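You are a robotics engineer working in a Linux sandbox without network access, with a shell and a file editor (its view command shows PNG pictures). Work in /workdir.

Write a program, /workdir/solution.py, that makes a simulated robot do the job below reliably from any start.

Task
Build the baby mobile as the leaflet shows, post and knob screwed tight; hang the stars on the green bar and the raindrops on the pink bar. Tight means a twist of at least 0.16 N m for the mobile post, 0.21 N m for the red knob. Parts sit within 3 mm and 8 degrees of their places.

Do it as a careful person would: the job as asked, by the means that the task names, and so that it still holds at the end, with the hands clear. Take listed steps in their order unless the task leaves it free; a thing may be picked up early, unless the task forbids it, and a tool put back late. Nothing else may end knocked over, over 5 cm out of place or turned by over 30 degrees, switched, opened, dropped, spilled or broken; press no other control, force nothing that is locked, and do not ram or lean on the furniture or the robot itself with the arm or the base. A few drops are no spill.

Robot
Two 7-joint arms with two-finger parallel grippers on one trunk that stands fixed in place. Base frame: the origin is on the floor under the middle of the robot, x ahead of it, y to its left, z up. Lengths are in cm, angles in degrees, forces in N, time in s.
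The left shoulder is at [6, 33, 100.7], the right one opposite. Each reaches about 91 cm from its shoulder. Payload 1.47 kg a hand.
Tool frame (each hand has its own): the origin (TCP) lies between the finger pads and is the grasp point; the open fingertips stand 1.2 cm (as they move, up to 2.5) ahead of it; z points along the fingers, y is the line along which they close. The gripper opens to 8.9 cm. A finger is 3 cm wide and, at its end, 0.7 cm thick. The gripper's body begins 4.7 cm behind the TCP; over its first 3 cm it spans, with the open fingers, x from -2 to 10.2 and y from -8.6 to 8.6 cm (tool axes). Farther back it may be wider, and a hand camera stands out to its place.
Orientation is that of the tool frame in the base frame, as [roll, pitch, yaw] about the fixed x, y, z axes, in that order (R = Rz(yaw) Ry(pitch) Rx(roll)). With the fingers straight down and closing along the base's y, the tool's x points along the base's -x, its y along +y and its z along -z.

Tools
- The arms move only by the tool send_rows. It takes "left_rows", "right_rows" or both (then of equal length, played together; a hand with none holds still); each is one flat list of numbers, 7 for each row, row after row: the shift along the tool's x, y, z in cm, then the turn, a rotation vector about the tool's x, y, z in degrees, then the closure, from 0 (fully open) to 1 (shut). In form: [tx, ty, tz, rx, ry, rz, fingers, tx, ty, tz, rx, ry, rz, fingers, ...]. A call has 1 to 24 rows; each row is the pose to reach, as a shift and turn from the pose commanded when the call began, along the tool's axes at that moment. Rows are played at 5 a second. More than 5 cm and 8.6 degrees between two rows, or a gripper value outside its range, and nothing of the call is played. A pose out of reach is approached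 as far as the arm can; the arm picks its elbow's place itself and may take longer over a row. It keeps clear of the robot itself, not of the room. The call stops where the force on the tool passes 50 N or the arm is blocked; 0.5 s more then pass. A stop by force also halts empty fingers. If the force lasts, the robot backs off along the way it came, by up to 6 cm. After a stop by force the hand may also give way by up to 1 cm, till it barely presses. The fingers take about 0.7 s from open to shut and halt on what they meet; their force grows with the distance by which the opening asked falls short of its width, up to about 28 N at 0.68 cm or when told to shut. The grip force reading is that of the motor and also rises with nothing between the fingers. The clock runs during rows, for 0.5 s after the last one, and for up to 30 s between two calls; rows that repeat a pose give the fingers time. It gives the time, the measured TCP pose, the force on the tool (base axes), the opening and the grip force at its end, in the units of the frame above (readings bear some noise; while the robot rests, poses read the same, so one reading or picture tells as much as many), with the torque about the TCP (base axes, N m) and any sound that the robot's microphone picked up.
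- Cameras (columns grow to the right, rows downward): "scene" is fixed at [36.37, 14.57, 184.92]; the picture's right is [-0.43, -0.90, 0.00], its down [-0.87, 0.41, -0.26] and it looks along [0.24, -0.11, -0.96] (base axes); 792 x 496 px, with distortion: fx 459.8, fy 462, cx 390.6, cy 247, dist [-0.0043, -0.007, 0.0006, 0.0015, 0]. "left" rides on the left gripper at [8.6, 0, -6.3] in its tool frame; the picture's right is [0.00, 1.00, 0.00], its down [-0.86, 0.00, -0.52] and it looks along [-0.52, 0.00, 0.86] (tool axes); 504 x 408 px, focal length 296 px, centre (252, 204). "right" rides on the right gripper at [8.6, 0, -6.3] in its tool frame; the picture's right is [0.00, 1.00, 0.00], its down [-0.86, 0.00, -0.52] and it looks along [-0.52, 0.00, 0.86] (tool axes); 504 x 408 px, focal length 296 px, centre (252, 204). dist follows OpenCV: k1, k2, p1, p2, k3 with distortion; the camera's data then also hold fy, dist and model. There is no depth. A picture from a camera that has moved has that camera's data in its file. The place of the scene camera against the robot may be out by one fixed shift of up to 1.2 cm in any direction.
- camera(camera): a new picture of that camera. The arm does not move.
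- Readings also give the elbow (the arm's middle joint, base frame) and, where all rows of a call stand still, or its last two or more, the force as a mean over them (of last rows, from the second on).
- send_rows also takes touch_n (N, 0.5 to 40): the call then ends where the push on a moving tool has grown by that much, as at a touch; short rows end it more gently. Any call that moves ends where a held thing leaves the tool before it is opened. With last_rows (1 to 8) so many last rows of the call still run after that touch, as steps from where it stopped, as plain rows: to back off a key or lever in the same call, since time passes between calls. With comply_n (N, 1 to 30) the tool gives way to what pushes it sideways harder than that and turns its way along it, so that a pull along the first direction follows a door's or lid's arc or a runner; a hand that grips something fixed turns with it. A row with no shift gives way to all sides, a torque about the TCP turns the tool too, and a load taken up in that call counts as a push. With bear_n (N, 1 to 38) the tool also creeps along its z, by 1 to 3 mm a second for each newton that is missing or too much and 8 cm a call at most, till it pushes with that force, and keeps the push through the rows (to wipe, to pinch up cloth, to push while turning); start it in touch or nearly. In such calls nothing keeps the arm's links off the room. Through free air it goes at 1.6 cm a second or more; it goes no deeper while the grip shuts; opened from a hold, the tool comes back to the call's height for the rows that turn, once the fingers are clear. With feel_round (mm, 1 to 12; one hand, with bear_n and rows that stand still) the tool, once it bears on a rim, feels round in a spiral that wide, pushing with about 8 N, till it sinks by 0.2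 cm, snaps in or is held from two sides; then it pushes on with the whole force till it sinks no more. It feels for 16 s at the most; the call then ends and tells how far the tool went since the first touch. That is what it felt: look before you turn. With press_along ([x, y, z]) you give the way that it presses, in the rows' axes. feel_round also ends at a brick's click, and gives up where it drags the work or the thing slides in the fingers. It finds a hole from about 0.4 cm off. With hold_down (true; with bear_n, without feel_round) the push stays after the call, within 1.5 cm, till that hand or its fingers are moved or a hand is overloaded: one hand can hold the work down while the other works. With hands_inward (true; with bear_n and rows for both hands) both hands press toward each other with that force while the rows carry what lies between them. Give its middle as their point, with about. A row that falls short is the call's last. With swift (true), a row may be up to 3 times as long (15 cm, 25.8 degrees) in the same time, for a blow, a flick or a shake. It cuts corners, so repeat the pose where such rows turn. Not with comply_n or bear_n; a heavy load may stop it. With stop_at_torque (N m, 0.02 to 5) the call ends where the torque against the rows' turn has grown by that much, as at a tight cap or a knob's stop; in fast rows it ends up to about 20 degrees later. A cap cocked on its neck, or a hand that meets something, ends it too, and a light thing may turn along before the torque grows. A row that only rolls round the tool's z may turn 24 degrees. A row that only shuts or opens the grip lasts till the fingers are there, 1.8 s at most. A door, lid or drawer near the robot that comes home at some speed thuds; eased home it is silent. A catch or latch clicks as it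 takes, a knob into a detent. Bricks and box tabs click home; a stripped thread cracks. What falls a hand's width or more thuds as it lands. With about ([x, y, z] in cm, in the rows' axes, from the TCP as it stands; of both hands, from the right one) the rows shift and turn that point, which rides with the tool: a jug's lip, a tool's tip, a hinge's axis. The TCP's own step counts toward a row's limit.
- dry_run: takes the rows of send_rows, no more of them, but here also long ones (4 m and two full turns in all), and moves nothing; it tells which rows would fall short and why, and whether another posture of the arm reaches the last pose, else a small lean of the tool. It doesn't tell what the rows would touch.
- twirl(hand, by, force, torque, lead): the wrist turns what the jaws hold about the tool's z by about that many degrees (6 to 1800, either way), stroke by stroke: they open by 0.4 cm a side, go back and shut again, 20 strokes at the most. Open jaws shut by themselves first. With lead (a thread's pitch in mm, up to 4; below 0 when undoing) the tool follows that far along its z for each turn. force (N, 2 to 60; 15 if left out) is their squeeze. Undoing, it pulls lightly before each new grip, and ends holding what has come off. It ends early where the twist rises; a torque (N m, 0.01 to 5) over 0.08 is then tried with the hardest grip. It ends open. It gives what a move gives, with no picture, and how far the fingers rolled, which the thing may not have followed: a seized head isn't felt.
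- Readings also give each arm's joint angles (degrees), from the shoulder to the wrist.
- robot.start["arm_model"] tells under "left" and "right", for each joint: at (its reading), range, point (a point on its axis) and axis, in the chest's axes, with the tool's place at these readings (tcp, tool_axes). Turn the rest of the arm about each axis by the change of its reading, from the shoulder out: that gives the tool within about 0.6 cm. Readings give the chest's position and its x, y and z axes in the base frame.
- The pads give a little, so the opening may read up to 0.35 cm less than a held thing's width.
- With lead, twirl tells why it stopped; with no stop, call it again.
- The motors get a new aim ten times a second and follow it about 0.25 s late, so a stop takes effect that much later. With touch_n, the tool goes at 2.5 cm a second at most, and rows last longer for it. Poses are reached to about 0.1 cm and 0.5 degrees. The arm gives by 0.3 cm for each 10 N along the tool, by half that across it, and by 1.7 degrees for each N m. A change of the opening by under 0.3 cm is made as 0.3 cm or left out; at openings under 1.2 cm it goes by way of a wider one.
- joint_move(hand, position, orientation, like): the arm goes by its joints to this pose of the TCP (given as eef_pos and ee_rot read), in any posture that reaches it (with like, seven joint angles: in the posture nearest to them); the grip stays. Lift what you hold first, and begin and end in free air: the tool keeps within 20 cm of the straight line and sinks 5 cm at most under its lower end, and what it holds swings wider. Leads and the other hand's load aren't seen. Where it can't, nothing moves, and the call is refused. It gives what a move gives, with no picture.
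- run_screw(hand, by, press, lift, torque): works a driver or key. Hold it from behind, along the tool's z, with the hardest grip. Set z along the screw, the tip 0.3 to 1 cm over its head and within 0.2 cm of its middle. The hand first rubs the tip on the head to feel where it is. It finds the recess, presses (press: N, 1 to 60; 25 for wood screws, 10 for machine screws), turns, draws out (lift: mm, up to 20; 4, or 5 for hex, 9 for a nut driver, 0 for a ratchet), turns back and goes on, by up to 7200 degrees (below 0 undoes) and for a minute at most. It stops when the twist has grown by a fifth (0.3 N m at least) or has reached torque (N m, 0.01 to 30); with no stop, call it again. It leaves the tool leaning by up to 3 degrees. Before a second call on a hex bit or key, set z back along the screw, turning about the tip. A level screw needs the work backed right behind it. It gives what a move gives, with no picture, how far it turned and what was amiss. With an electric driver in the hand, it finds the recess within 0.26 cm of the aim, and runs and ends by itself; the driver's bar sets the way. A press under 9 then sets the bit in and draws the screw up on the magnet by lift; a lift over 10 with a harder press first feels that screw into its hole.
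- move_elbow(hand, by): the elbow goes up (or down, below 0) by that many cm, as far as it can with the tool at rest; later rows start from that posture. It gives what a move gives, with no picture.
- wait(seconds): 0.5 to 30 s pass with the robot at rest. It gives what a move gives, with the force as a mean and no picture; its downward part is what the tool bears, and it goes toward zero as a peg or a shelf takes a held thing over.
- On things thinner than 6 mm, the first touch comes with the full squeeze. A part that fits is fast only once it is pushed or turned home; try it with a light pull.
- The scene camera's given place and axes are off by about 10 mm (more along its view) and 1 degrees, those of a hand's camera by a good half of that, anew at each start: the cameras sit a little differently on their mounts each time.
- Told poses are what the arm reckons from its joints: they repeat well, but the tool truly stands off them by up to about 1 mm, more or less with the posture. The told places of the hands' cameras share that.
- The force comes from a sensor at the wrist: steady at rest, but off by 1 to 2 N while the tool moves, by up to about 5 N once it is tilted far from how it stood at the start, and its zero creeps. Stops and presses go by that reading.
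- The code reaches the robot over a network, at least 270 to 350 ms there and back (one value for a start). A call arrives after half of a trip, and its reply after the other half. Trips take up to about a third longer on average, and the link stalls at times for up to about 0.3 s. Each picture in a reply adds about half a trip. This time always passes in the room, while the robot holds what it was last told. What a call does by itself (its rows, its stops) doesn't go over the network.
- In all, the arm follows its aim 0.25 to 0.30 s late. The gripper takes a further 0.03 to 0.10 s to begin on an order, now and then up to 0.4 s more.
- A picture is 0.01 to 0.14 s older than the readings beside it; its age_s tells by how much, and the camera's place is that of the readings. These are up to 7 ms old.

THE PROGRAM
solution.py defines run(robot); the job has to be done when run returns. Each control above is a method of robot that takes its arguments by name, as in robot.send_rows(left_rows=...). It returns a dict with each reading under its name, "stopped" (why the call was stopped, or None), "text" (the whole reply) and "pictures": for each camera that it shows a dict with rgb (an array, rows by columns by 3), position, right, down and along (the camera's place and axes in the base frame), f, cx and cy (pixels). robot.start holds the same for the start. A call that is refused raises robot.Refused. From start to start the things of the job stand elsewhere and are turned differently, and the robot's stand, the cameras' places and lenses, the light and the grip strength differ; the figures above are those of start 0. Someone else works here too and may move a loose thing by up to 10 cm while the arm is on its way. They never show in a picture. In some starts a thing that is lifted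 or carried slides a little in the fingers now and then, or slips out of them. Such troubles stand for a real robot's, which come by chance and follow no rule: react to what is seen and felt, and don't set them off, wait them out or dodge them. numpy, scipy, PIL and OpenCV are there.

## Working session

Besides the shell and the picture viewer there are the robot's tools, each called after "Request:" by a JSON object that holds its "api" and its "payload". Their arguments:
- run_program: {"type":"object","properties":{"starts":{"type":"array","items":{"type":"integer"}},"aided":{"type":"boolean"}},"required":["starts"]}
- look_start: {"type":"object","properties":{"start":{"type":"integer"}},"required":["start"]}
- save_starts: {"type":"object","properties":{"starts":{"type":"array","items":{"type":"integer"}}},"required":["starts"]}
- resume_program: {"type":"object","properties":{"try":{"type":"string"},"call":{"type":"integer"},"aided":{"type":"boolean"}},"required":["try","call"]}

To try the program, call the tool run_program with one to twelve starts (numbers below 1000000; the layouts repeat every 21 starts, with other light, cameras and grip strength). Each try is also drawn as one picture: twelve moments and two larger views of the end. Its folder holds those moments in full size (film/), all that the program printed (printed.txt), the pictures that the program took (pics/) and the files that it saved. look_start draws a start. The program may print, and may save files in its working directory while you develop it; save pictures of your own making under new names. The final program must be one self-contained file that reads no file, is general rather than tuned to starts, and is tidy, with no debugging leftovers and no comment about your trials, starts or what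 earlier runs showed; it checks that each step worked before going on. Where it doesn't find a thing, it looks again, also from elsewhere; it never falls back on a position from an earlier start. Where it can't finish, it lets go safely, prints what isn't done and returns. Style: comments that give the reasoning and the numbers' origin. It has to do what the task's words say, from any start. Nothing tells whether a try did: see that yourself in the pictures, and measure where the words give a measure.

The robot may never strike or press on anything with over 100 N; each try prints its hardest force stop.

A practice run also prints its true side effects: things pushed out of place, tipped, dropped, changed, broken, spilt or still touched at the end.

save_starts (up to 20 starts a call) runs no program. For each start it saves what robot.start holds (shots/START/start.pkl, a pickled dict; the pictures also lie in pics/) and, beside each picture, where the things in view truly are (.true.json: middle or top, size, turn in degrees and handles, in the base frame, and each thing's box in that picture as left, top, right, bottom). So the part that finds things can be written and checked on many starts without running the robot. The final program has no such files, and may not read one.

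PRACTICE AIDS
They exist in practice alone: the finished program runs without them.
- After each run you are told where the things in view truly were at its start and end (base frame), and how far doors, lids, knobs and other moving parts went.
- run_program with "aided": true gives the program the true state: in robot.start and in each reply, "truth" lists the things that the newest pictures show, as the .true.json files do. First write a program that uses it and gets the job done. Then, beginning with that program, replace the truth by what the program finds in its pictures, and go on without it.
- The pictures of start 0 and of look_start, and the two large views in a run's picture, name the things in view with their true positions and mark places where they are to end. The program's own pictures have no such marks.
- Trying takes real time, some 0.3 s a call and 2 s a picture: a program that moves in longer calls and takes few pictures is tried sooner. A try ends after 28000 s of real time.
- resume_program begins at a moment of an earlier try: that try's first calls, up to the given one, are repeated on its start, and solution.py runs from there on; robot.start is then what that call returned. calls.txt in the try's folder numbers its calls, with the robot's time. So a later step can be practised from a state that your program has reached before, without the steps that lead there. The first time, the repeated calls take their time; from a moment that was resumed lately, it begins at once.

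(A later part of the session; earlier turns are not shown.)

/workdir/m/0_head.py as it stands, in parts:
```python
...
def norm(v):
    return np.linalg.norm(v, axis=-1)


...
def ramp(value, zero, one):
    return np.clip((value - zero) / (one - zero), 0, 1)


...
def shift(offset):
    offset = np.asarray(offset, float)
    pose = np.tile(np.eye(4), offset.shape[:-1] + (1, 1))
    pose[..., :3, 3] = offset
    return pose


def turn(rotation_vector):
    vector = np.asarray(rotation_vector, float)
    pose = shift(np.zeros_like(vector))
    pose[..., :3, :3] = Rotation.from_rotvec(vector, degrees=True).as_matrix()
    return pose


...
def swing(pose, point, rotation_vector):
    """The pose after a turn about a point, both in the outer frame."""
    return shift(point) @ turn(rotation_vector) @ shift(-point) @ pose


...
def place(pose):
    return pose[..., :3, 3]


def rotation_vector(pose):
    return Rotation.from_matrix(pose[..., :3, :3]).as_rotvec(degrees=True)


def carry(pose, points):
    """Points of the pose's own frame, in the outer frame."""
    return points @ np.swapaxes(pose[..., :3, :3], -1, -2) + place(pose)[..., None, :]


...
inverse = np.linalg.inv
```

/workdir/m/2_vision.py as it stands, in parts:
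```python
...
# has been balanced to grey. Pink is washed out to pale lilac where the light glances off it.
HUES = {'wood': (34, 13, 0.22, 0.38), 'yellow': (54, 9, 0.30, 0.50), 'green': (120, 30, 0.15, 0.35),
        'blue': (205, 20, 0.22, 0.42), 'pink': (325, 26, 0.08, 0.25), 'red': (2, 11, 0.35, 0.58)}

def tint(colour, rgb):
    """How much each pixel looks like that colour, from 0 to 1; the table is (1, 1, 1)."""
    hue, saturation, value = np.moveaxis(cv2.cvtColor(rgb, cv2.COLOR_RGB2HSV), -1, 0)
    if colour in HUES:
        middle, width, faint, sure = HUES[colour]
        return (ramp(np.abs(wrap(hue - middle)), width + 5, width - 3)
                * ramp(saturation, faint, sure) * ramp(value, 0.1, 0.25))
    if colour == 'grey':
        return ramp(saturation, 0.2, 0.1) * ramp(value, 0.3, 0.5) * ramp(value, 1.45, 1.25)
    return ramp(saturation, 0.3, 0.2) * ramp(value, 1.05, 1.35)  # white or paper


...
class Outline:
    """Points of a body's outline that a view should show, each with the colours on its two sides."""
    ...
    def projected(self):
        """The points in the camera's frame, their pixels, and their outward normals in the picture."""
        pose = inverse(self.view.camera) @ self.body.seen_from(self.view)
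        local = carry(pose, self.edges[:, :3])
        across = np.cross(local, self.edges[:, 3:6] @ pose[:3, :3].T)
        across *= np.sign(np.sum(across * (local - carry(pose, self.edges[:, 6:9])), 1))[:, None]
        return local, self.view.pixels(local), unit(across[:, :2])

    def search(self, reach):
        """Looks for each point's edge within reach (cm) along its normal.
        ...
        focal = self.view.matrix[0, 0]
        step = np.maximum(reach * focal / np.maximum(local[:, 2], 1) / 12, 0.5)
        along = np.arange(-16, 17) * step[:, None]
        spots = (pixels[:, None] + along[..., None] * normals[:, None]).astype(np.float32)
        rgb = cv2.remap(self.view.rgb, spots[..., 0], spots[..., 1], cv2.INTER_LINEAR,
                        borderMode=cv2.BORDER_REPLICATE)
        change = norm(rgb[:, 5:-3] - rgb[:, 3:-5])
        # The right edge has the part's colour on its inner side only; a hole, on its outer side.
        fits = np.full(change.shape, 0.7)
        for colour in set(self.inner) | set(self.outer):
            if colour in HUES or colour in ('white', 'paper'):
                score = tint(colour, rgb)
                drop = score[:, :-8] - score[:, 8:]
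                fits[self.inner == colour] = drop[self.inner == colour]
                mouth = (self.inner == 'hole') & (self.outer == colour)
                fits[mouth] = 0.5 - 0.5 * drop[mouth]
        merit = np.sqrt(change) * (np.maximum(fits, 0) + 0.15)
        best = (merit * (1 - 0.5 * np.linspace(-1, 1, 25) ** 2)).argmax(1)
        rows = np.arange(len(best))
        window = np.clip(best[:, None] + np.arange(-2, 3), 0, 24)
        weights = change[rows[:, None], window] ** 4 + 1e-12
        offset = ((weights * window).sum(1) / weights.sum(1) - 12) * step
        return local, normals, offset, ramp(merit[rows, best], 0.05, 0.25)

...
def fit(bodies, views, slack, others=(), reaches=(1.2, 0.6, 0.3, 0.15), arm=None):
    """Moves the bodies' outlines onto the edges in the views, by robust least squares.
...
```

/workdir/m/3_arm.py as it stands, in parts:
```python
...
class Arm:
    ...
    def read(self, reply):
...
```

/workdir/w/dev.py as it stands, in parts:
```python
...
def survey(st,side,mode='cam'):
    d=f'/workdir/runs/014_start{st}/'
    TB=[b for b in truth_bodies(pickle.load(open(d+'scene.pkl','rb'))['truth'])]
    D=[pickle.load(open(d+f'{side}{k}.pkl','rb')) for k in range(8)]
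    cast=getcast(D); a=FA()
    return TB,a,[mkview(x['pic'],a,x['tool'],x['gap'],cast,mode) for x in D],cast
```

View /workdir/w/a.jpg

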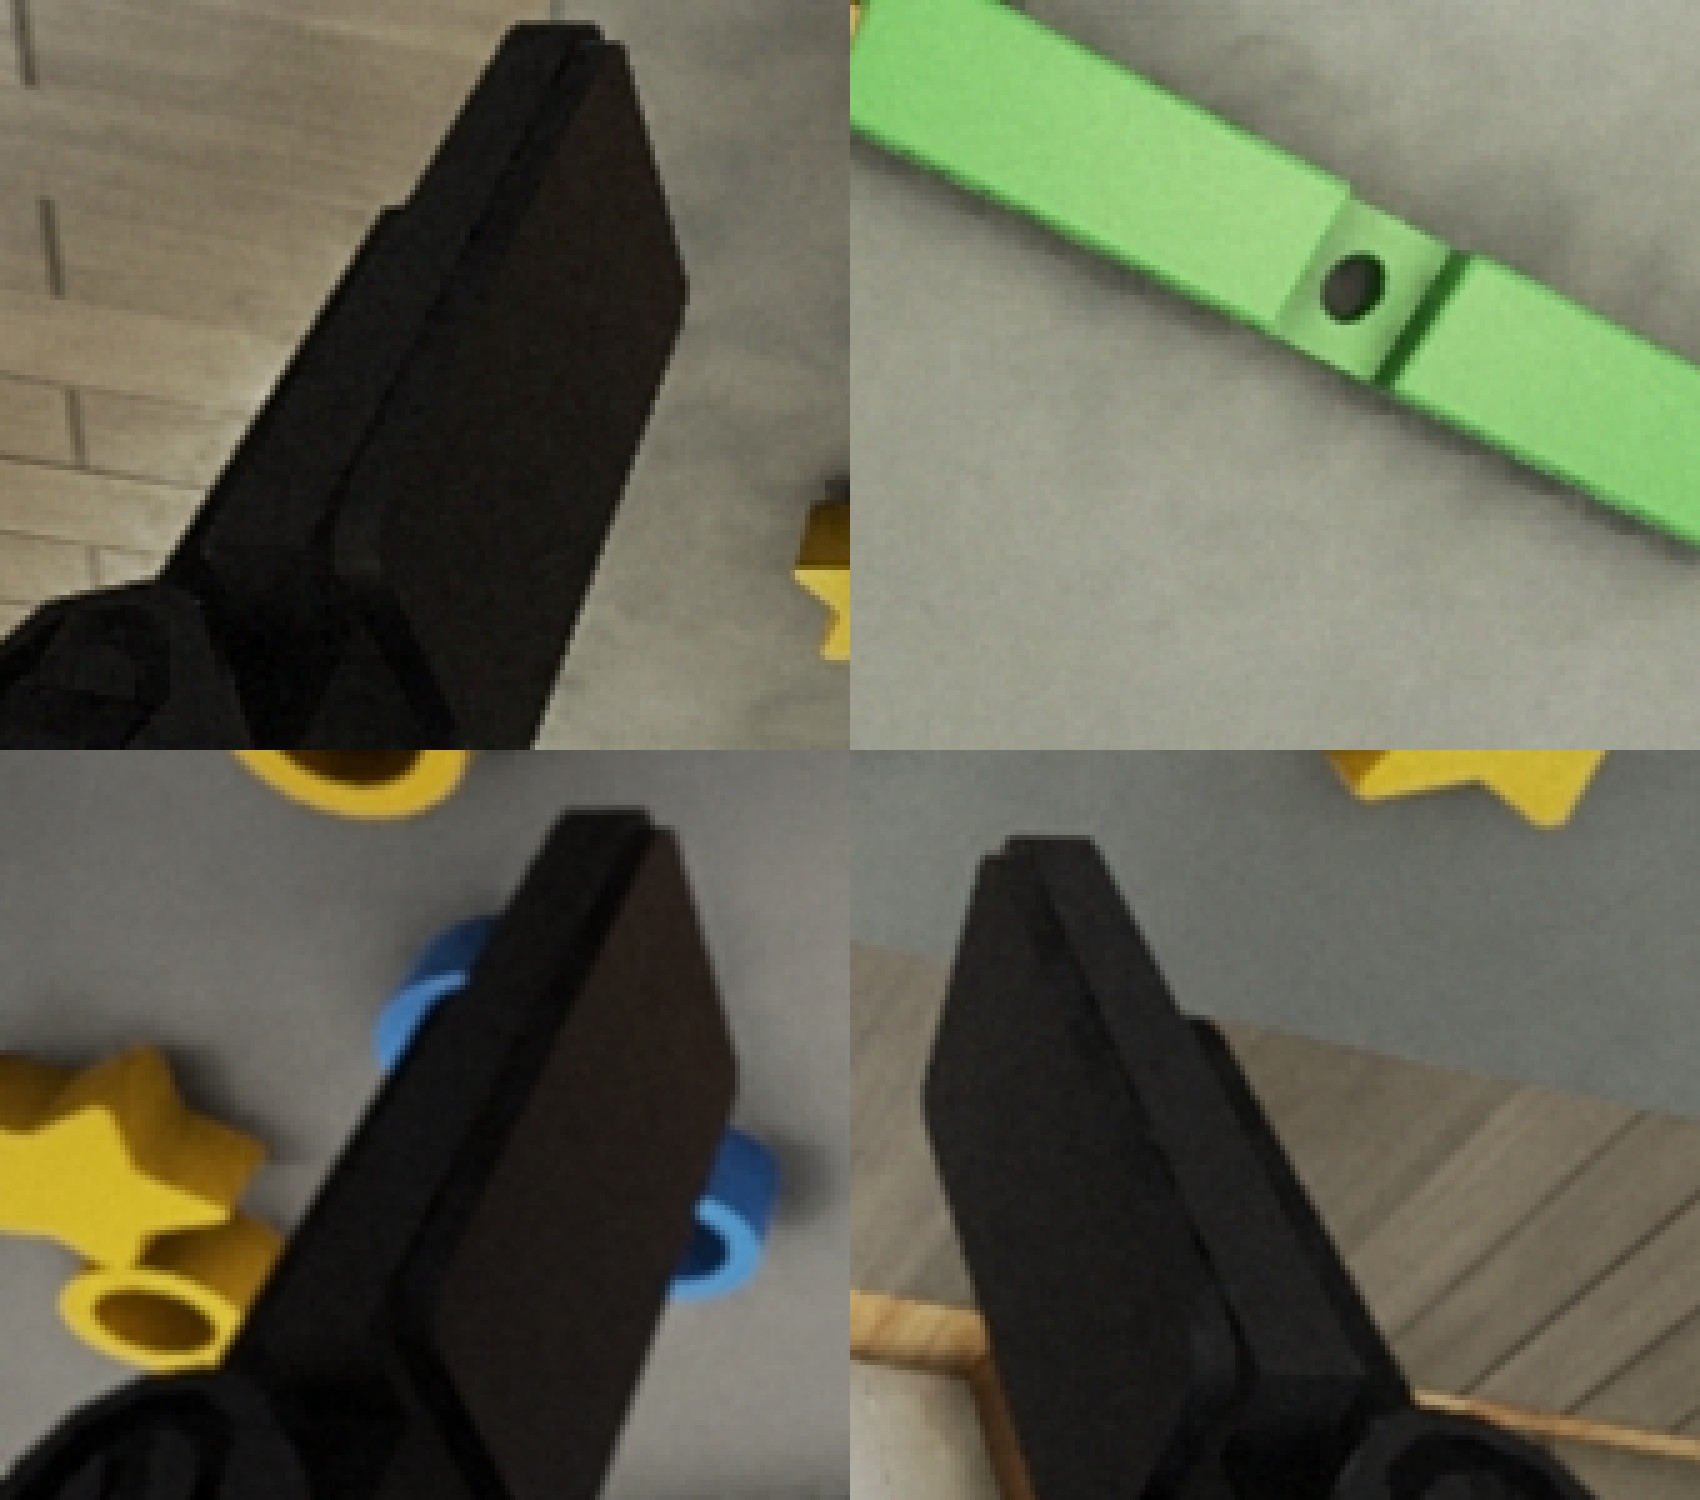

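```bash
cd /workdir; python3 - <<'E'
import re
s=open('m/2_vision.py').read()
s=s.replace("""    if colour == 'grey':""","""    if colour == 'black':
        return ramp(value, 0.7, 0.3)
    if colour == 'grey':""")
s=s.replace("""        fits = np.full(change.shape, 0.7)
        for colour in set(self.inner) | set(self.outer):
            if colour in HUES or colour in ('white', 'paper'):
""","""        fits = np.full(change.shape, 0.7)
        # Shading darkens a part's side and the table at its foot, so hue tells more than brightness.
        hues = rgb / (rgb.mean(-1, keepdims=True) + CH[0])
        coloured = np.isin(self.inner, list(HUES))
        change[coloured] = CH[1] * change[coloured] + CH[2] * norm(hues[:, 5:-3] - hues[:, 3:-5])[coloured]
        for colour in set(self.inner) | set(self.outer):
            if colour in HUES or colour in ('white', 'paper', 'black'):
""")
s=s.replace("def tint(","CH = [0.3, 0.3, 1.0]\ndef tint(")
s=s.replace("'yellow': (54, 9,","'yellow': (50, 9,")
open('m/2_vision.py','w').write(s)
E
cat > /tmp/t.py <<'E'
exec(open('/workdir/w/dev.py').read())
PL=(1,1,1e-3,1e-3,1e-3,5)
S=[survey(st,side) for st in (0,3,41,13,6) for side in('left','right')]
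for ch in ([.3,1,0],[.3,.3,1],[.1,0,1],[.5,0,1.5],[1,0,2]):
    CH[:]=ch; out=[]
    for TB,a,V,cast in S:
        TB=[b for b in TB if b.name in('foot','green','pink','drop','post')]; a.mount=np.eye(4)
        F=fit(TB,V,[(1,1,.3,2,2,5) if b.name=='post' else PL for b in TB],arm=a,reaches=(1.5,.8,.4,.15,.15)); B=[f.body for f in F]
        r=[]
        for v in V:
            for b in B:
                o=Outline(v,b,[x for x in B if x is not b])
                if len(o.edges)>3: l,n,off,m=o.search(0.15); r.append(off[m>.8])
        r=np.concatenate(r); E=np.array([(f.body.middle-b.middle)[:2] for f,b in zip(F,TB) if f.good>150])
        out.append((np.median(r),np.median(np.abs(r)),np.sqrt((E**2).sum(1).mean()),a.mount[2,3]))
    print(ch); print(np.array(out).T, np.mean(out,0))
E
python3 /tmp/t.py
```

```text
[0.3, 1, 0]
[[-0.1  -0.11 -0.19 -0.12 -0.11 -0.11 -0.34 -0.14 -0.13 -0.22]
 [ 0.51  0.49  0.49  0.41  0.53  0.5   0.54  0.47  0.43  0.48]
 [ 0.27  0.3   0.45  0.17  0.32  0.31  0.21  0.26  0.36  0.41]
 [-0.9  -0.81 -1.08  0.4   0.53 -0.98 -0.15 -1.3   0.09  0.19]] [-0.16  0.49  0.31 -0.4 ]
[0.3, 0.3, 1]
[[-0.06 -0.06 -0.14 -0.06 -0.09 -0.07 -0.22 -0.07 -0.11 -0.18]
 [ 0.51  0.51  0.43  0.42  0.48  0.5   0.49  0.48  0.46  0.48]
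 [ 0.26  0.31  0.46  0.18  0.24  0.31  0.15  0.26  0.36  0.4 ]
 [-0.88 -0.78 -1.07  0.41  0.69 -0.96 -0.11 -1.28  0.1   0.2 ]] [-0.1   0.48  0.29 -0.37]
[0.1, 0, 1]
[[ 0.1   0.08 -0.    0.07  0.02  0.04  0.02  0.06 -0.11 -0.06]
 [ 0.69  0.68  0.55  0.51  0.63  0.57  0.66  0.58  0.68  0.58]
 [ 0.25  0.26  0.39  0.18  0.24  0.3   0.12  0.24  0.3   0.45]
 [-0.81 -0.7  -0.96  0.47  0.7  -0.9  -0.07 -1.2   0.2   0.2 ]] [ 0.02  0.61  0.27 -0.31]
[0.5, 0, 1.5]
[[-0.   -0.04 -0.09 -0.04 -0.06 -0.04 -0.14 -0.04 -0.1  -0.16]
 [ 0.54  0.52  0.44  0.42  0.5   0.49  0.5   0.49  0.46  0.5 ]
 [ 0.25  0.29  0.44  0.18  0.22  0.31  0.12  0.25  0.36  0.4 ]
 [-0.86 -0.76 -1.05  0.43  0.72 -0.94 -0.08 -1.26  0.1   0.21]] [-0.07  0.49  0.28 -0.35]
[1, 0, 2]
[[-0.04 -0.07 -0.14 -0.06 -0.08 -0.07 -0.21 -0.07 -0.1  -0.18]
 [ 0.52  0.5   0.44  0.42  0.49  0.5   0.49  0.48  0.44  0.48]
 [ 0.25  0.3   0.45  0.18  0.25  0.31  0.14  0.26  0.36  0.4 ]
 [-0.88 -0.77 -1.06  0.42  0.66 -0.95 -0.1  -1.28  0.1   0.21]] [-0.1   0.48  0.29 -0.37]
```

```bash
cd /workdir; sed -i 's/^CH = .*/CH = [0.5, 0.0, 1.5]/' m/2_vision.py; cat > /tmp/t.py <<'E'
exec(open('/workdir/w/dev.py').read())
from scipy.optimize import least_squares
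PL=(1,1,1e-3,1e-3,1e-3,5)
for st,side in ((3,'left'),(6,'left'),(6,'right'),(0,'right')):
    TB,a,V,cast=survey(st,side); TB=[b for b in TB if b.name in('foot','green','pink','drop','knob')]
    F=fit(TB,V,PL,arm=a,reaches=(1.5,1,.6,.3,.15,.15)); B=[f.body for f in F]
    print([(b.name,(f.body.middle-b.middle)[:2].round(2).tolist()) for b,f in zip(TB,F) if f.good>100])
    obs=[]
    for j,v in enumerate(V):
        for k,b in enumerate(B):
            o=Outline(v,b,[x for x in B if x is not b])
            if len(o.edges)<3: continue
            l,px,n=o.projected(); l,n,off,m=o.search(0.15); g=m>0.8
            obs.append((j,k,o.edges[g,:3],n[g],(px+n*off[:,None])[g]))
    nb=3*len(B)
    def res(x,split=False):
        M=a.mount@shift(x[:3])@turn(x[3:6]); r=[]
        for j,k,P,n,m in obs:
            v=V[j]; e=x[9+nb+6*j:15+nb+6*j]; tool=v.tools[a]
            T=shift([x[9+3*k],x[10+3*k],0])@TB[k].pose@turn(Z*x[11+3*k])
            l=carry(inverse(shift(e[:3])@swing(v.told,place(tool),e[3:])@M)@T,P); u=l[:,:2]/l[:,2:]; u=u*(1+x[8]*(u**2).sum(1,keepdims=True))
            px=u*(v.matrix[0,0]+x[7])+v.matrix[:2,2]
            r.append(np.sum((px-m)*n,1)+x[6])
        return r if split else np.concatenate(r)
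    for pv in (1,100):
        w=np.r_[np.full(9,1e-2),np.tile([200,200,10],len(B)),pv*np.tile([20,20,20,15,15,15],8)]
        s=least_squares(lambda x:np.r_[res(x),w*x],np.zeros(len(w)),loss='linear'); x=s.x
        print(st,side,'mad',np.median(np.abs(s.fun)).round(3),'mount',place(a.mount)+x[:3],rotation_vector(a.mount)+x[3:6],'bias,f,k',x[6:9].round(3).tolist())
        print(x[9:9+nb].reshape(-1,3).T)
        if pv==1: print(x[9+nb:].reshape(8,6))
E
python3 /tmp/t.py
```

```text
[('foot', [0.17, -0.06]), ('green', [-0.16, 0.41]), ('pink', [0.17, 0.39]), ('drop', [0.51, -0.36]), ('knob', [0.24, 0.18])]
3 left mad 0.589 mount [-0.22  0.32 -0.78] [ 0.5  -0.    0.34] bias,f,k [-0.64, 1.273, 0.006]
[[ 0.01 -0.02  0.01 -0.    0.    0.01]
 [-0.03  0.03  0.   -0.   -0.01  0.01]
 [ 0.07 -0.72  0.3  -0.    0.17  0.01]]
[[-0.07 -0.04 -0.02 -0.14 -0.07 -0.02]
 [-0.06 -0.06 -0.14 -0.08  0.05 -0.01]
 [-0.02 -0.   -0.02 -0.31 -0.03  0.02]
 [-0.01 -0.07 -0.07 -0.19  0.06 -0.06]
 [-0.11 -0.03  0.14  0.05  0.1  -0.09]
 [-0.14 -0.04 -0.   -0.5   0.02  0.02]
 [-0.11  0.04  0.06 -0.46 -0.19  0.06]
 [-0.14 -0.02  0.05 -0.33 -0.25  0.06]]
3 left mad 0.822 mount [-0.21  0.38 -0.8 ] [ 0.56 -0.01  0.37] bias,f,k [-0.687, 1.886, -0.001]
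[[ 0.06 -0.01  0.03  0.    0.01  0.03]
 [ 0.03  0.09  0.02  0.    0.01  0.04]
 [ 0.14 -0.54  0.56  0.   -0.11  0.01]]
[('foot', [0.15, -0.08]), ('green', [-0.36, 0.32]), ('pink', [0.35, 0.15]), ('drop', [0.45, -0.45]), ('knob', [-0.04, -0.15])]
6 left mad 0.69 mount [0.22 0.85 0.25] [ 0.23 -0.25  0.19] bias,f,k [-0.698, 1.741, -0.002]
[[ 0.01 -0.    0.    0.    0.   -0.01]
 [-0.    0.01  0.   -0.   -0.01 -0.  ]
 [ 0.08 -0.01  0.22 -0.    0.25 -0.01]]
[[-0.03  0.11  0.01 -0.15 -0.09  0.05]
 [ 0.01  0.04 -0.04 -0.07 -0.1   0.03]
 [ 0.01  0.13 -0.   -0.21 -0.11 -0.01]
 [-0.01  0.07  0.03  0.01 -0.03  0.02]
 [-0.09  0.   -0.    0.01 -0.22  0.1 ]
 [-0.04  0.04  0.   -0.04 -0.07 -0.21]
 [-0.03  0.12 -0.04 -0.09 -0.24  0.02]
 [-0.04  0.1   0.05 -0.07 -0.18  0.01]]
6 left mad 0.748 mount [0.2  0.93 0.29] [ 0.35 -0.18  0.14] bias,f,k [-0.755, 0.951, -0.003]
[[ 0.   -0.02 -0.01 -0.    0.   -0.01]
 [-0.02  0.02 -0.    0.   -0.01 -0.03]
 [ 0.12 -0.3   0.16 -0.    0.27 -0.  ]]
[('foot', [0.2, -0.12]), ('pink', [0.54, 0.09]), ('drop', [-0.13, -0.46]), ('drop', [0.24, -0.21]), ('knob', [0.09, -0.0])]
6 right mad 0.691 mount [0.01 0.42 0.39] [ 0.18 -0.44 -0.32] bias,f,k [-0.676, 1.417, 0.005]
[[-0.   -0.    0.01 -0.01  0.03 -0.02]
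 [ 0.01  0.    0.   -0.01 -0.01  0.01]
 [ 0.01 -0.    0.29  0.04  0.46  0.01]]
[[-0.03  0.02  0.    0.23  0.08 -0.02]
 [-0.03 -0.01  0.05  0.4  -0.12  0.05]
 [-0.03  0.09 -0.12  0.05  0.03  0.06]
 [-0.02 -0.    0.05  0.36  0.13  0.07]
 [-0.16  0.05  0.04  0.28 -0.1  -0.  ]
 [-0.14  0.05 -0.01  0.2  -0.08  0.02]
 [-0.2   0.15  0.    0.08 -0.17  0.11]
 [-0.2   0.09 -0.01  0.2  -0.37 -0.29]]
6 right mad 0.958 mount [-0.02  0.47  0.45] [ 0.27 -0.37 -0.44] bias,f,k [-0.803, -0.0, 0.005]
[[ 0.05 -0.   -0.   -0.    0.07  0.03]
 [-0.07 -0.   -0.   -0.06 -0.05 -0.05]
 [-0.07  0.    0.34  0.95  1.07  0.01]]
[('foot', [-0.02, -0.04]), ('green', [-0.1, 0.38]), ('pink', [0.03, 0.36]), ('drop', [-0.01, -0.23]), ('drop', [0.3, -0.06]), ('knob', [0.15, 0.08])]
0 right mad 0.603 mount [ 0.26  0.64 -0.88] [ 1.21 -0.24 -0.62] bias,f,k [-0.392, 2.521, 0.015]
[[-0.01 -0.    0.   -0.01  0.01  0.01]
 [-0.02  0.01  0.02 -0.01 -0.    0.  ]
 [ 0.05 -0.32  0.17  0.07 -0.13 -0.  ]]
[[-0.   -0.05 -0.01  0.26  0.05  0.04]
 [ 0.07 -0.02 -0.02  0.26  0.14  0.04]
 [-0.03  0.05 -0.06  0.03  0.04  0.18]
 [ 0.02 -0.02 -0.09  0.19  0.04 -0.02]
 [ 0.05  0.07 -0.02 -0.03  0.09 -0.09]
 [ 0.06  0.01  0.05  0.15  0.21 -0.02]
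 [-0.04  0.1   0.06 -0.26  0.03 -0.2 ]
 [-0.04  0.07  0.08 -0.15 -0.12  0.07]]
0 right mad 0.661 mount [ 0.29  0.67 -0.85] [ 1.25 -0.29 -0.74] bias,f,k [-0.377, 2.121, 0.013]
[[-0.02 -0.   -0.    0.    0.03  0.  ]
 [-0.05  0.    0.01 -0.05 -0.02 -0.  ]
 [ 0.04 -0.5   0.05  0.39  0.1   0.  ]]
```

```bash
cd /workdir; ls; ls m w; wc -l m/*; cat m/0_head.py m/1_parts.py
```

```text
m
pics
runs
shots
solution.py
start0
w
m:
0_head.py
1_parts.py
2_vision.py
3_arm.py

w:
a.jpg
b.jpg
base.py
dbg.py
dev.py
e1.py
e2.py
e3.py
exp.py
kin.py
left.jpg
mont.py
rect.py
right.jpg
scenes0.jpg
scenes1.jpg
scenes2.jpg
scenes3.jpg
summary.txt
  104 m/0_head.py
  189 m/1_parts.py
  202 m/2_vision.py
  267 m/3_arm.py
  762 total
"""Builds the baby mobile: foot, post, drum, green bar, pink bar, knob, stars, raindrops.

Every part has a solid model. Its outline is fitted to the edges in the pictures, on the table,
in the fingers and on the mobile. A small planner chooses arm, grip and path from those poses.
Each step looks, acts and checks; one that did not work is begun again from a fresh look.

Units are cm, degrees, N and N m. A pose is a 4 x 4 matrix; most functions also take stacks.
"""
import itertools
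from collections import namedtuple

import cv2
import numpy as np
from scipy.spatial import ConvexHull, cKDTree
from scipy.spatial.transform import Rotation

TABLE = 74.0  # height of the table top
X, Y, Z = np.eye(3)


class Trouble(Exception):
    """An attempt did not work; its step may be begun again from a fresh look."""


# ---------------------------------------------------------------- geometry

def norm(v):
    return np.linalg.norm(v, axis=-1)


def unit(v):
    return v / np.maximum(norm(v), 1e-9)[..., None]


def ramp(value, zero, one):
    return np.clip((value - zero) / (one - zero), 0, 1)


def wrap(angle, period=360):
    return (angle + period / 2) % period - period / 2


def shift(offset):
    offset = np.asarray(offset, float)
    pose = np.tile(np.eye(4), offset.shape[:-1] + (1, 1))
    pose[..., :3, 3] = offset
    return pose


def turn(rotation_vector):
    vector = np.asarray(rotation_vector, float)
    pose = shift(np.zeros_like(vector))
    pose[..., :3, :3] = Rotation.from_rotvec(vector, degrees=True).as_matrix()
    return pose


def turns(axis, angles):
    return turn(np.outer(angles, axis))


def swing(pose, point, rotation_vector):
    """The pose after a turn about a point, both in the outer frame."""
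    return shift(point) @ turn(rotation_vector) @ shift(-point) @ pose


def frame(z, x, origin=(0, 0, 0)):
    z = unit(np.asarray(z, float))
    y = unit(np.cross(z, x))
    pose = shift(origin)
    pose[:3, :3] = np.column_stack([np.cross(y, z), y, z])
    return pose


def place(pose):
    return pose[..., :3, 3]


def rotation_vector(pose):
    return Rotation.from_matrix(pose[..., :3, :3]).as_rotvec(degrees=True)


def carry(pose, points):
    """Points of the pose's own frame, in the outer frame."""
    return points @ np.swapaxes(pose[..., :3, :3], -1, -2) + place(pose)[..., None, :]


def heading(v):
    return np.degrees(np.arctan2(v[..., 1], v[..., 0]))


def toward(angle):
    return np.array([np.cos(np.radians(angle)), np.sin(np.radians(angle)), 0])


def angle_between(a, b):
    return np.degrees(np.arccos(np.clip(np.sum(unit(a) * unit(b), -1), -1, 1)))


def thin(points, cell):
    """Indices of one point for each grid cell."""
    return np.unique(np.floor(points / cell).astype(int), axis=0, return_index=True)[1]


inverse = np.linalg.inv


# ---------------------------------------------------------------- solid models

class Piece:
    """A convex solid of one colour, with sample points along its edges and on its faces."""

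    def __init__(self, colour, corners):
        corners = np.asarray(corners, float)
        hull = ConvexHull(corners)
        self.colour, self.corners = colour, corners
        self.centre = corners.mean(0)
        self.radius = norm(corners - self.centre).max()
        self.planes = hull.equations[thin(hull.equations + 5e-5, 1e-4)]
        edges, skin = [], []
        for i, (triangle, neighbours) in enumerate(zip(hull.simplices, hull.neighbors)):
            for k, j in enumerate(neighbours):
                if i < j and hull.equations[i, :3] @ hull.equations[j, :3] < 0.99999:
                    a, b = corners[np.delete(triangle, k)]
                    count = int(norm(b - a) / 0.25) + 1
                    rest = np.r_[unit(b - a), self.centre, hull.equations[i], hull.equations[j]]
                    points = a + np.outer((np.arange(count) + 0.5) / count, b - a)
                    edges.append(np.c_[points, np.tile(rest, (count, 1))])
            a, b, c = corners[triangle]
            u, v = np.meshgrid(*(np.linspace(0, 1, int(norm(side) / 0.5) + 2)
                                 for side in (b - a, c - a)))
            inside = u + v <= 1
            skin.append(a + np.outer(u[inside], b - a) + np.outer(v[inside], c - a))
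        self.edges = np.vstack(edges)  # point, direction, piece's centre, the two faces' planes
        self.skin = np.vstack(skin)


def box(colour, xs, ys, zs):
    return Piece(colour, list(itertools.product(xs, ys, zs)))


def lathe(colour, profile, axis=Z, sides=24):
    """A round piece from (radius, position along the axis) pairs."""
    spokes = carry(turns(axis, np.arange(sides) * 360 / sides), Y[None])[:, 0]
    return Piece(colour, np.vstack([r * spokes + h * axis for r, h in profile]))


def hole(radius, height):
    """The mouth of a hole, drawn as a thin disc on its face."""
    return lathe('hole', [(radius, height - 0.01), (radius, height + 0.01)])


def cutout(colour, polygon):
    """A piece of an ornament; these are cut from 1.6 cm board."""
    return Piece(colour, [(x, y, z) for x, y in polygon for z in (-0.8, 0.8)])


class Shape:
    """A kind of part: its pieces, the ways it can lie, and the places to grip it.

    rests: turns that lay it on a stable side, the one that suits the job first.
    grips: (point, closing axis, width, most fingertip overlap, fit for mounting).
    """

    def __init__(self, colour, pieces, rests=(np.eye(4),), grips=(), lathed=False):
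        self.colour, self.pieces, self.grips, self.lathed = colour, pieces, grips, lathed
        self.corners = np.vstack([p.corners for p in pieces])
        self.centre = (self.corners.min(0) + self.corners.max(0)) / 2
        self.radius = norm(self.corners - self.centre).max()
        self.edges = np.vstack([p.edges for p in pieces])
        self.edge_colours = np.concatenate([[p.colour] * len(p.edges) for p in pieces])
        skin = np.vstack([p.skin for p in pieces])
        self.skin = skin[thin(skin, 0.5)]
        self.rests = []
        for rest in rests:
            rest = rest @ shift(-self.centre)
            self.rests.append(shift(Z * (TABLE - carry(rest, self.corners)[:, 2].min())) @ rest)


def round_grips(height, width, overlap, mounts):
    return [(Z * height, toward(a), width, overlap, mounts) for a in range(0, 180, 15)]


def cross_bar(colour, notch):
    """A bar along x; its half-depth notch is on top (notch = 1) or underneath (-1)."""
    pieces = [box(colour, (-1.225, 1.225), (-1.2, 1.2), (0, -0.8 * notch)),
              hole(0.55, 0), hole(0.55, -0.8 * notch)]
    for end in (-1, 1):
        pieces += [box(colour, (1.225 * end, 10 * end), (-1.2, 1.2), (-0.8, 0.8)),
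                   lathe('wood', [(0.4, 10), (0.4, 12.7)], X * end, 12),
                   lathe('wood', [(0.45, 12.6), (0.7, 12.9), (0.7, 13.3), (0.35, 13.8)], X * end, 12)]
    # 3.4 cm off the middle the fingers clear the other bar and leave the hole in view.
    grips = [(X * x, axis, width, 1.2, True) for x in (-8.3, -5.8, -3.4, 3.4, 5.8, 8.3)
             for axis, width in ((Y, 2.4), (Z, 1.6))]
    return Shape(colour, pieces, turns(X, (0, 90, -90, 180)), grips)


def ornament(colour, polygons, edge_rests, body_grips):
    """An ornament: its ring round the origin and the z axis, its body toward -x."""
    ring = [[r * toward(b)[:2] for r in (1.2, 1.8) for b in (a, a + 15)] for a in range(0, 360, 15)]
    pieces = [cutout(colour, polygon) for polygon in ring + polygons]
    rests = [np.eye(4)] + [frame(-toward(a), Z).T for a in edge_rests]
    grips = [(0 * X, toward(a), 3.6, 1.2, abs(a - 90) < 20) for a in range(45, 136, 15)]
    return Shape(colour, pieces, rests, grips + body_grips)


def star():
    middle = -4.35 * X
    points = [(middle + (2.85, 1.45)[k % 2] * toward(36 * k))[:2] for k in range(10)]
    arms = [[middle[:2], points[k - 1], points[k], points[k + 1]] for k in range(0, 10, 2)]
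    grips = [(middle + 0.27 * toward(a), toward(a), 5.15, 1.2, False) for a in (72, -72)]
    return ornament('yellow', arms, (180, 108, 75), grips)


def raindrop():
    middle = -5.45 * X
    outline = [(middle + 2.3 * toward(a))[:2] for a in range(60, 301, 10)]
    grips = [(middle, toward(a), 4.6, 1.2, False) for a in range(60, 121, 15)]
    return ornament('blue', [outline + [(-1.7, -0.5), (-1.7, 0.5)]], (85,), grips)


# Outer sizes are those of the parts; the inner ones were measured in close pictures of them.
FOOT = Shape('wood', [lathe('wood', [(7.5, 0), (7.5, 2.4)], sides=64),
                      lathe('steel', [(0.4, 2.4), (0.4, 3.7)], sides=12)],
             grips=round_grips(3.3, 0.8, 0.65, False), lathed=True)
POST = Shape('wood', [lathe('wood', [(2.2, 0), (2.2, 1.8), (1.25, 3.0)], sides=32),
                      lathe('wood', [(1.25, 3.0), (1.25, 17.0)]),
                      lathe('wood', [(0.5, 17.0), (0.5, 21.5)], sides=16),
                      lathe('steel', [(0.4, 21.5), (0.4, 22.8)], sides=12)],
             turns(Y, (0, 93.7)),  # lying, it rests on its base and the end of its shaft
             [g for h in (4.6, 7, 9.5, 12, 14.5) for g in round_grips(h, 2.5, 1.2, False)]
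             + round_grips(16.45, 2.5, 0.55, True), lathed=True)
DRUM = Shape('white', [lathe('white', [(2.8, -1.5), (2.8, 1.5)], sides=40),
                       hole(0.55, 1.5), hole(0.55, -1.5)],
             turns(Y, (0, 90)), round_grips(0, 5.6, 1.1, True), lathed=True)
KNOB = Shape('red', [lathe('red', [(1.1, -1.4), (1.6, -0.6), (1.6, 0.5), (0.9, 1.4)], sides=16),
                     hole(0.42, -1.4)],
             turns(Y, (0, 90, 180)), round_grips(0, 3.15, 0.9, True), lathed=True)
GREEN, PINK, STAR, RAINDROP = cross_bar('green', 1), cross_bar('pink', -1), star(), raindrop()
# The leaflet is a 42 cm sheet that leans back over its base; its lower edge is the x axis.
LEAFLET = Shape('paper', [Piece('paper', [(x, y + d, z) for x in (-21, 21) for d in (0, 0.1)
                                          for y, z in ((0, 0), (12.0, 26.5))]),
                          box('paper', (-21, 21), (0, 19.3), (0, 0.1))])


class Body:
    """A thing and where it is: in the base frame or, while it is held, in its tool's frame."""

    def __init__(self, name, shape, pose=None, holder=None):
        self.name, self.shape, self.pose, self.holder = name, shape, pose, holder

    def at(self, pose):
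        return Body(self.name, self.shape, pose, self.holder)

    def seen_from(self, view):
        """Its pose in the base frame at the time of that picture."""
        return view.tools[self.holder] @ self.pose if self.holder else self.pose

    @property
    def middle(self):
        return carry(self.pose, self.shape.centre[None])[0]


# ---------------------------------------------------------------- the hand's own shape

OPEN = 8.88  # widest opening
PAD = 1.5    # half a finger's width


def fingertip(gap):
    """How far the fingertips stand ahead of the TCP: the linkage draws them back as it opens."""
    return np.interp(gap, (0, 1.3, 2.7, 4.5, 6.2, OPEN), (2.44, 2.51, 2.53, 2.39, 2.1, 1.26))


FINGERS = [Shape('black', [
    Piece('black', [(x, side * y, z) for x in (-1.6, 1.6)
                    for y, z in ((0, 0.05), (0.8, 0.05), (1.5, -1.0), (1.7, -7), (0, -7))]),
    box('black', (-2, 2), (side * 0.6, side * 4.5), (-8, -3.6))]) for side in (-1, 1)]


def hand_balls(gap):
    """Balls (x, y, z, radius) in the tool frame that fill the hand at this opening."""
    tip, balls = fingertip(gap), []
    knuckle = np.array([np.interp(gap, (1.8, OPEN), ends) for ends in ((4.6, 7.2), (-4.7, -6.8))])
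    for side in (-1, 1):
        balls += [(x, side * (gap / 2 + y), tip, 0) for x in (-PAD, PAD) for y in (0, 0.7)]
        for xs, depths, r in (((-1.15, 0, 1.15), (0.35, 1.0), 0.35),
                              ((-0.85, 0.85), (1.7, 2.7, 3.7), 0.65)):
            balls += [(x, side * (gap / 2 + r), tip - d, r) for x in xs for d in depths]
        for y, z in np.linspace((gap / 2 + 1.6, tip - 5), knuckle, 3):
            balls.append((0, side * y, z, 1.5))
        balls += [(0, side * 2.8, -7.3, 2.6), (0, side * 1.6, -11.5, 3.8)]
    balls += [(0, 0, -7.3, 2.7), (-4.3, 0, -10.2, 2.5), (9.2, 0, -8.3, 2.1), (6.3, 0, -10.2, 1.5)]
    return np.array(balls + [(0, 0, z, 4.2) for z in (-16, -20, -24)])
```

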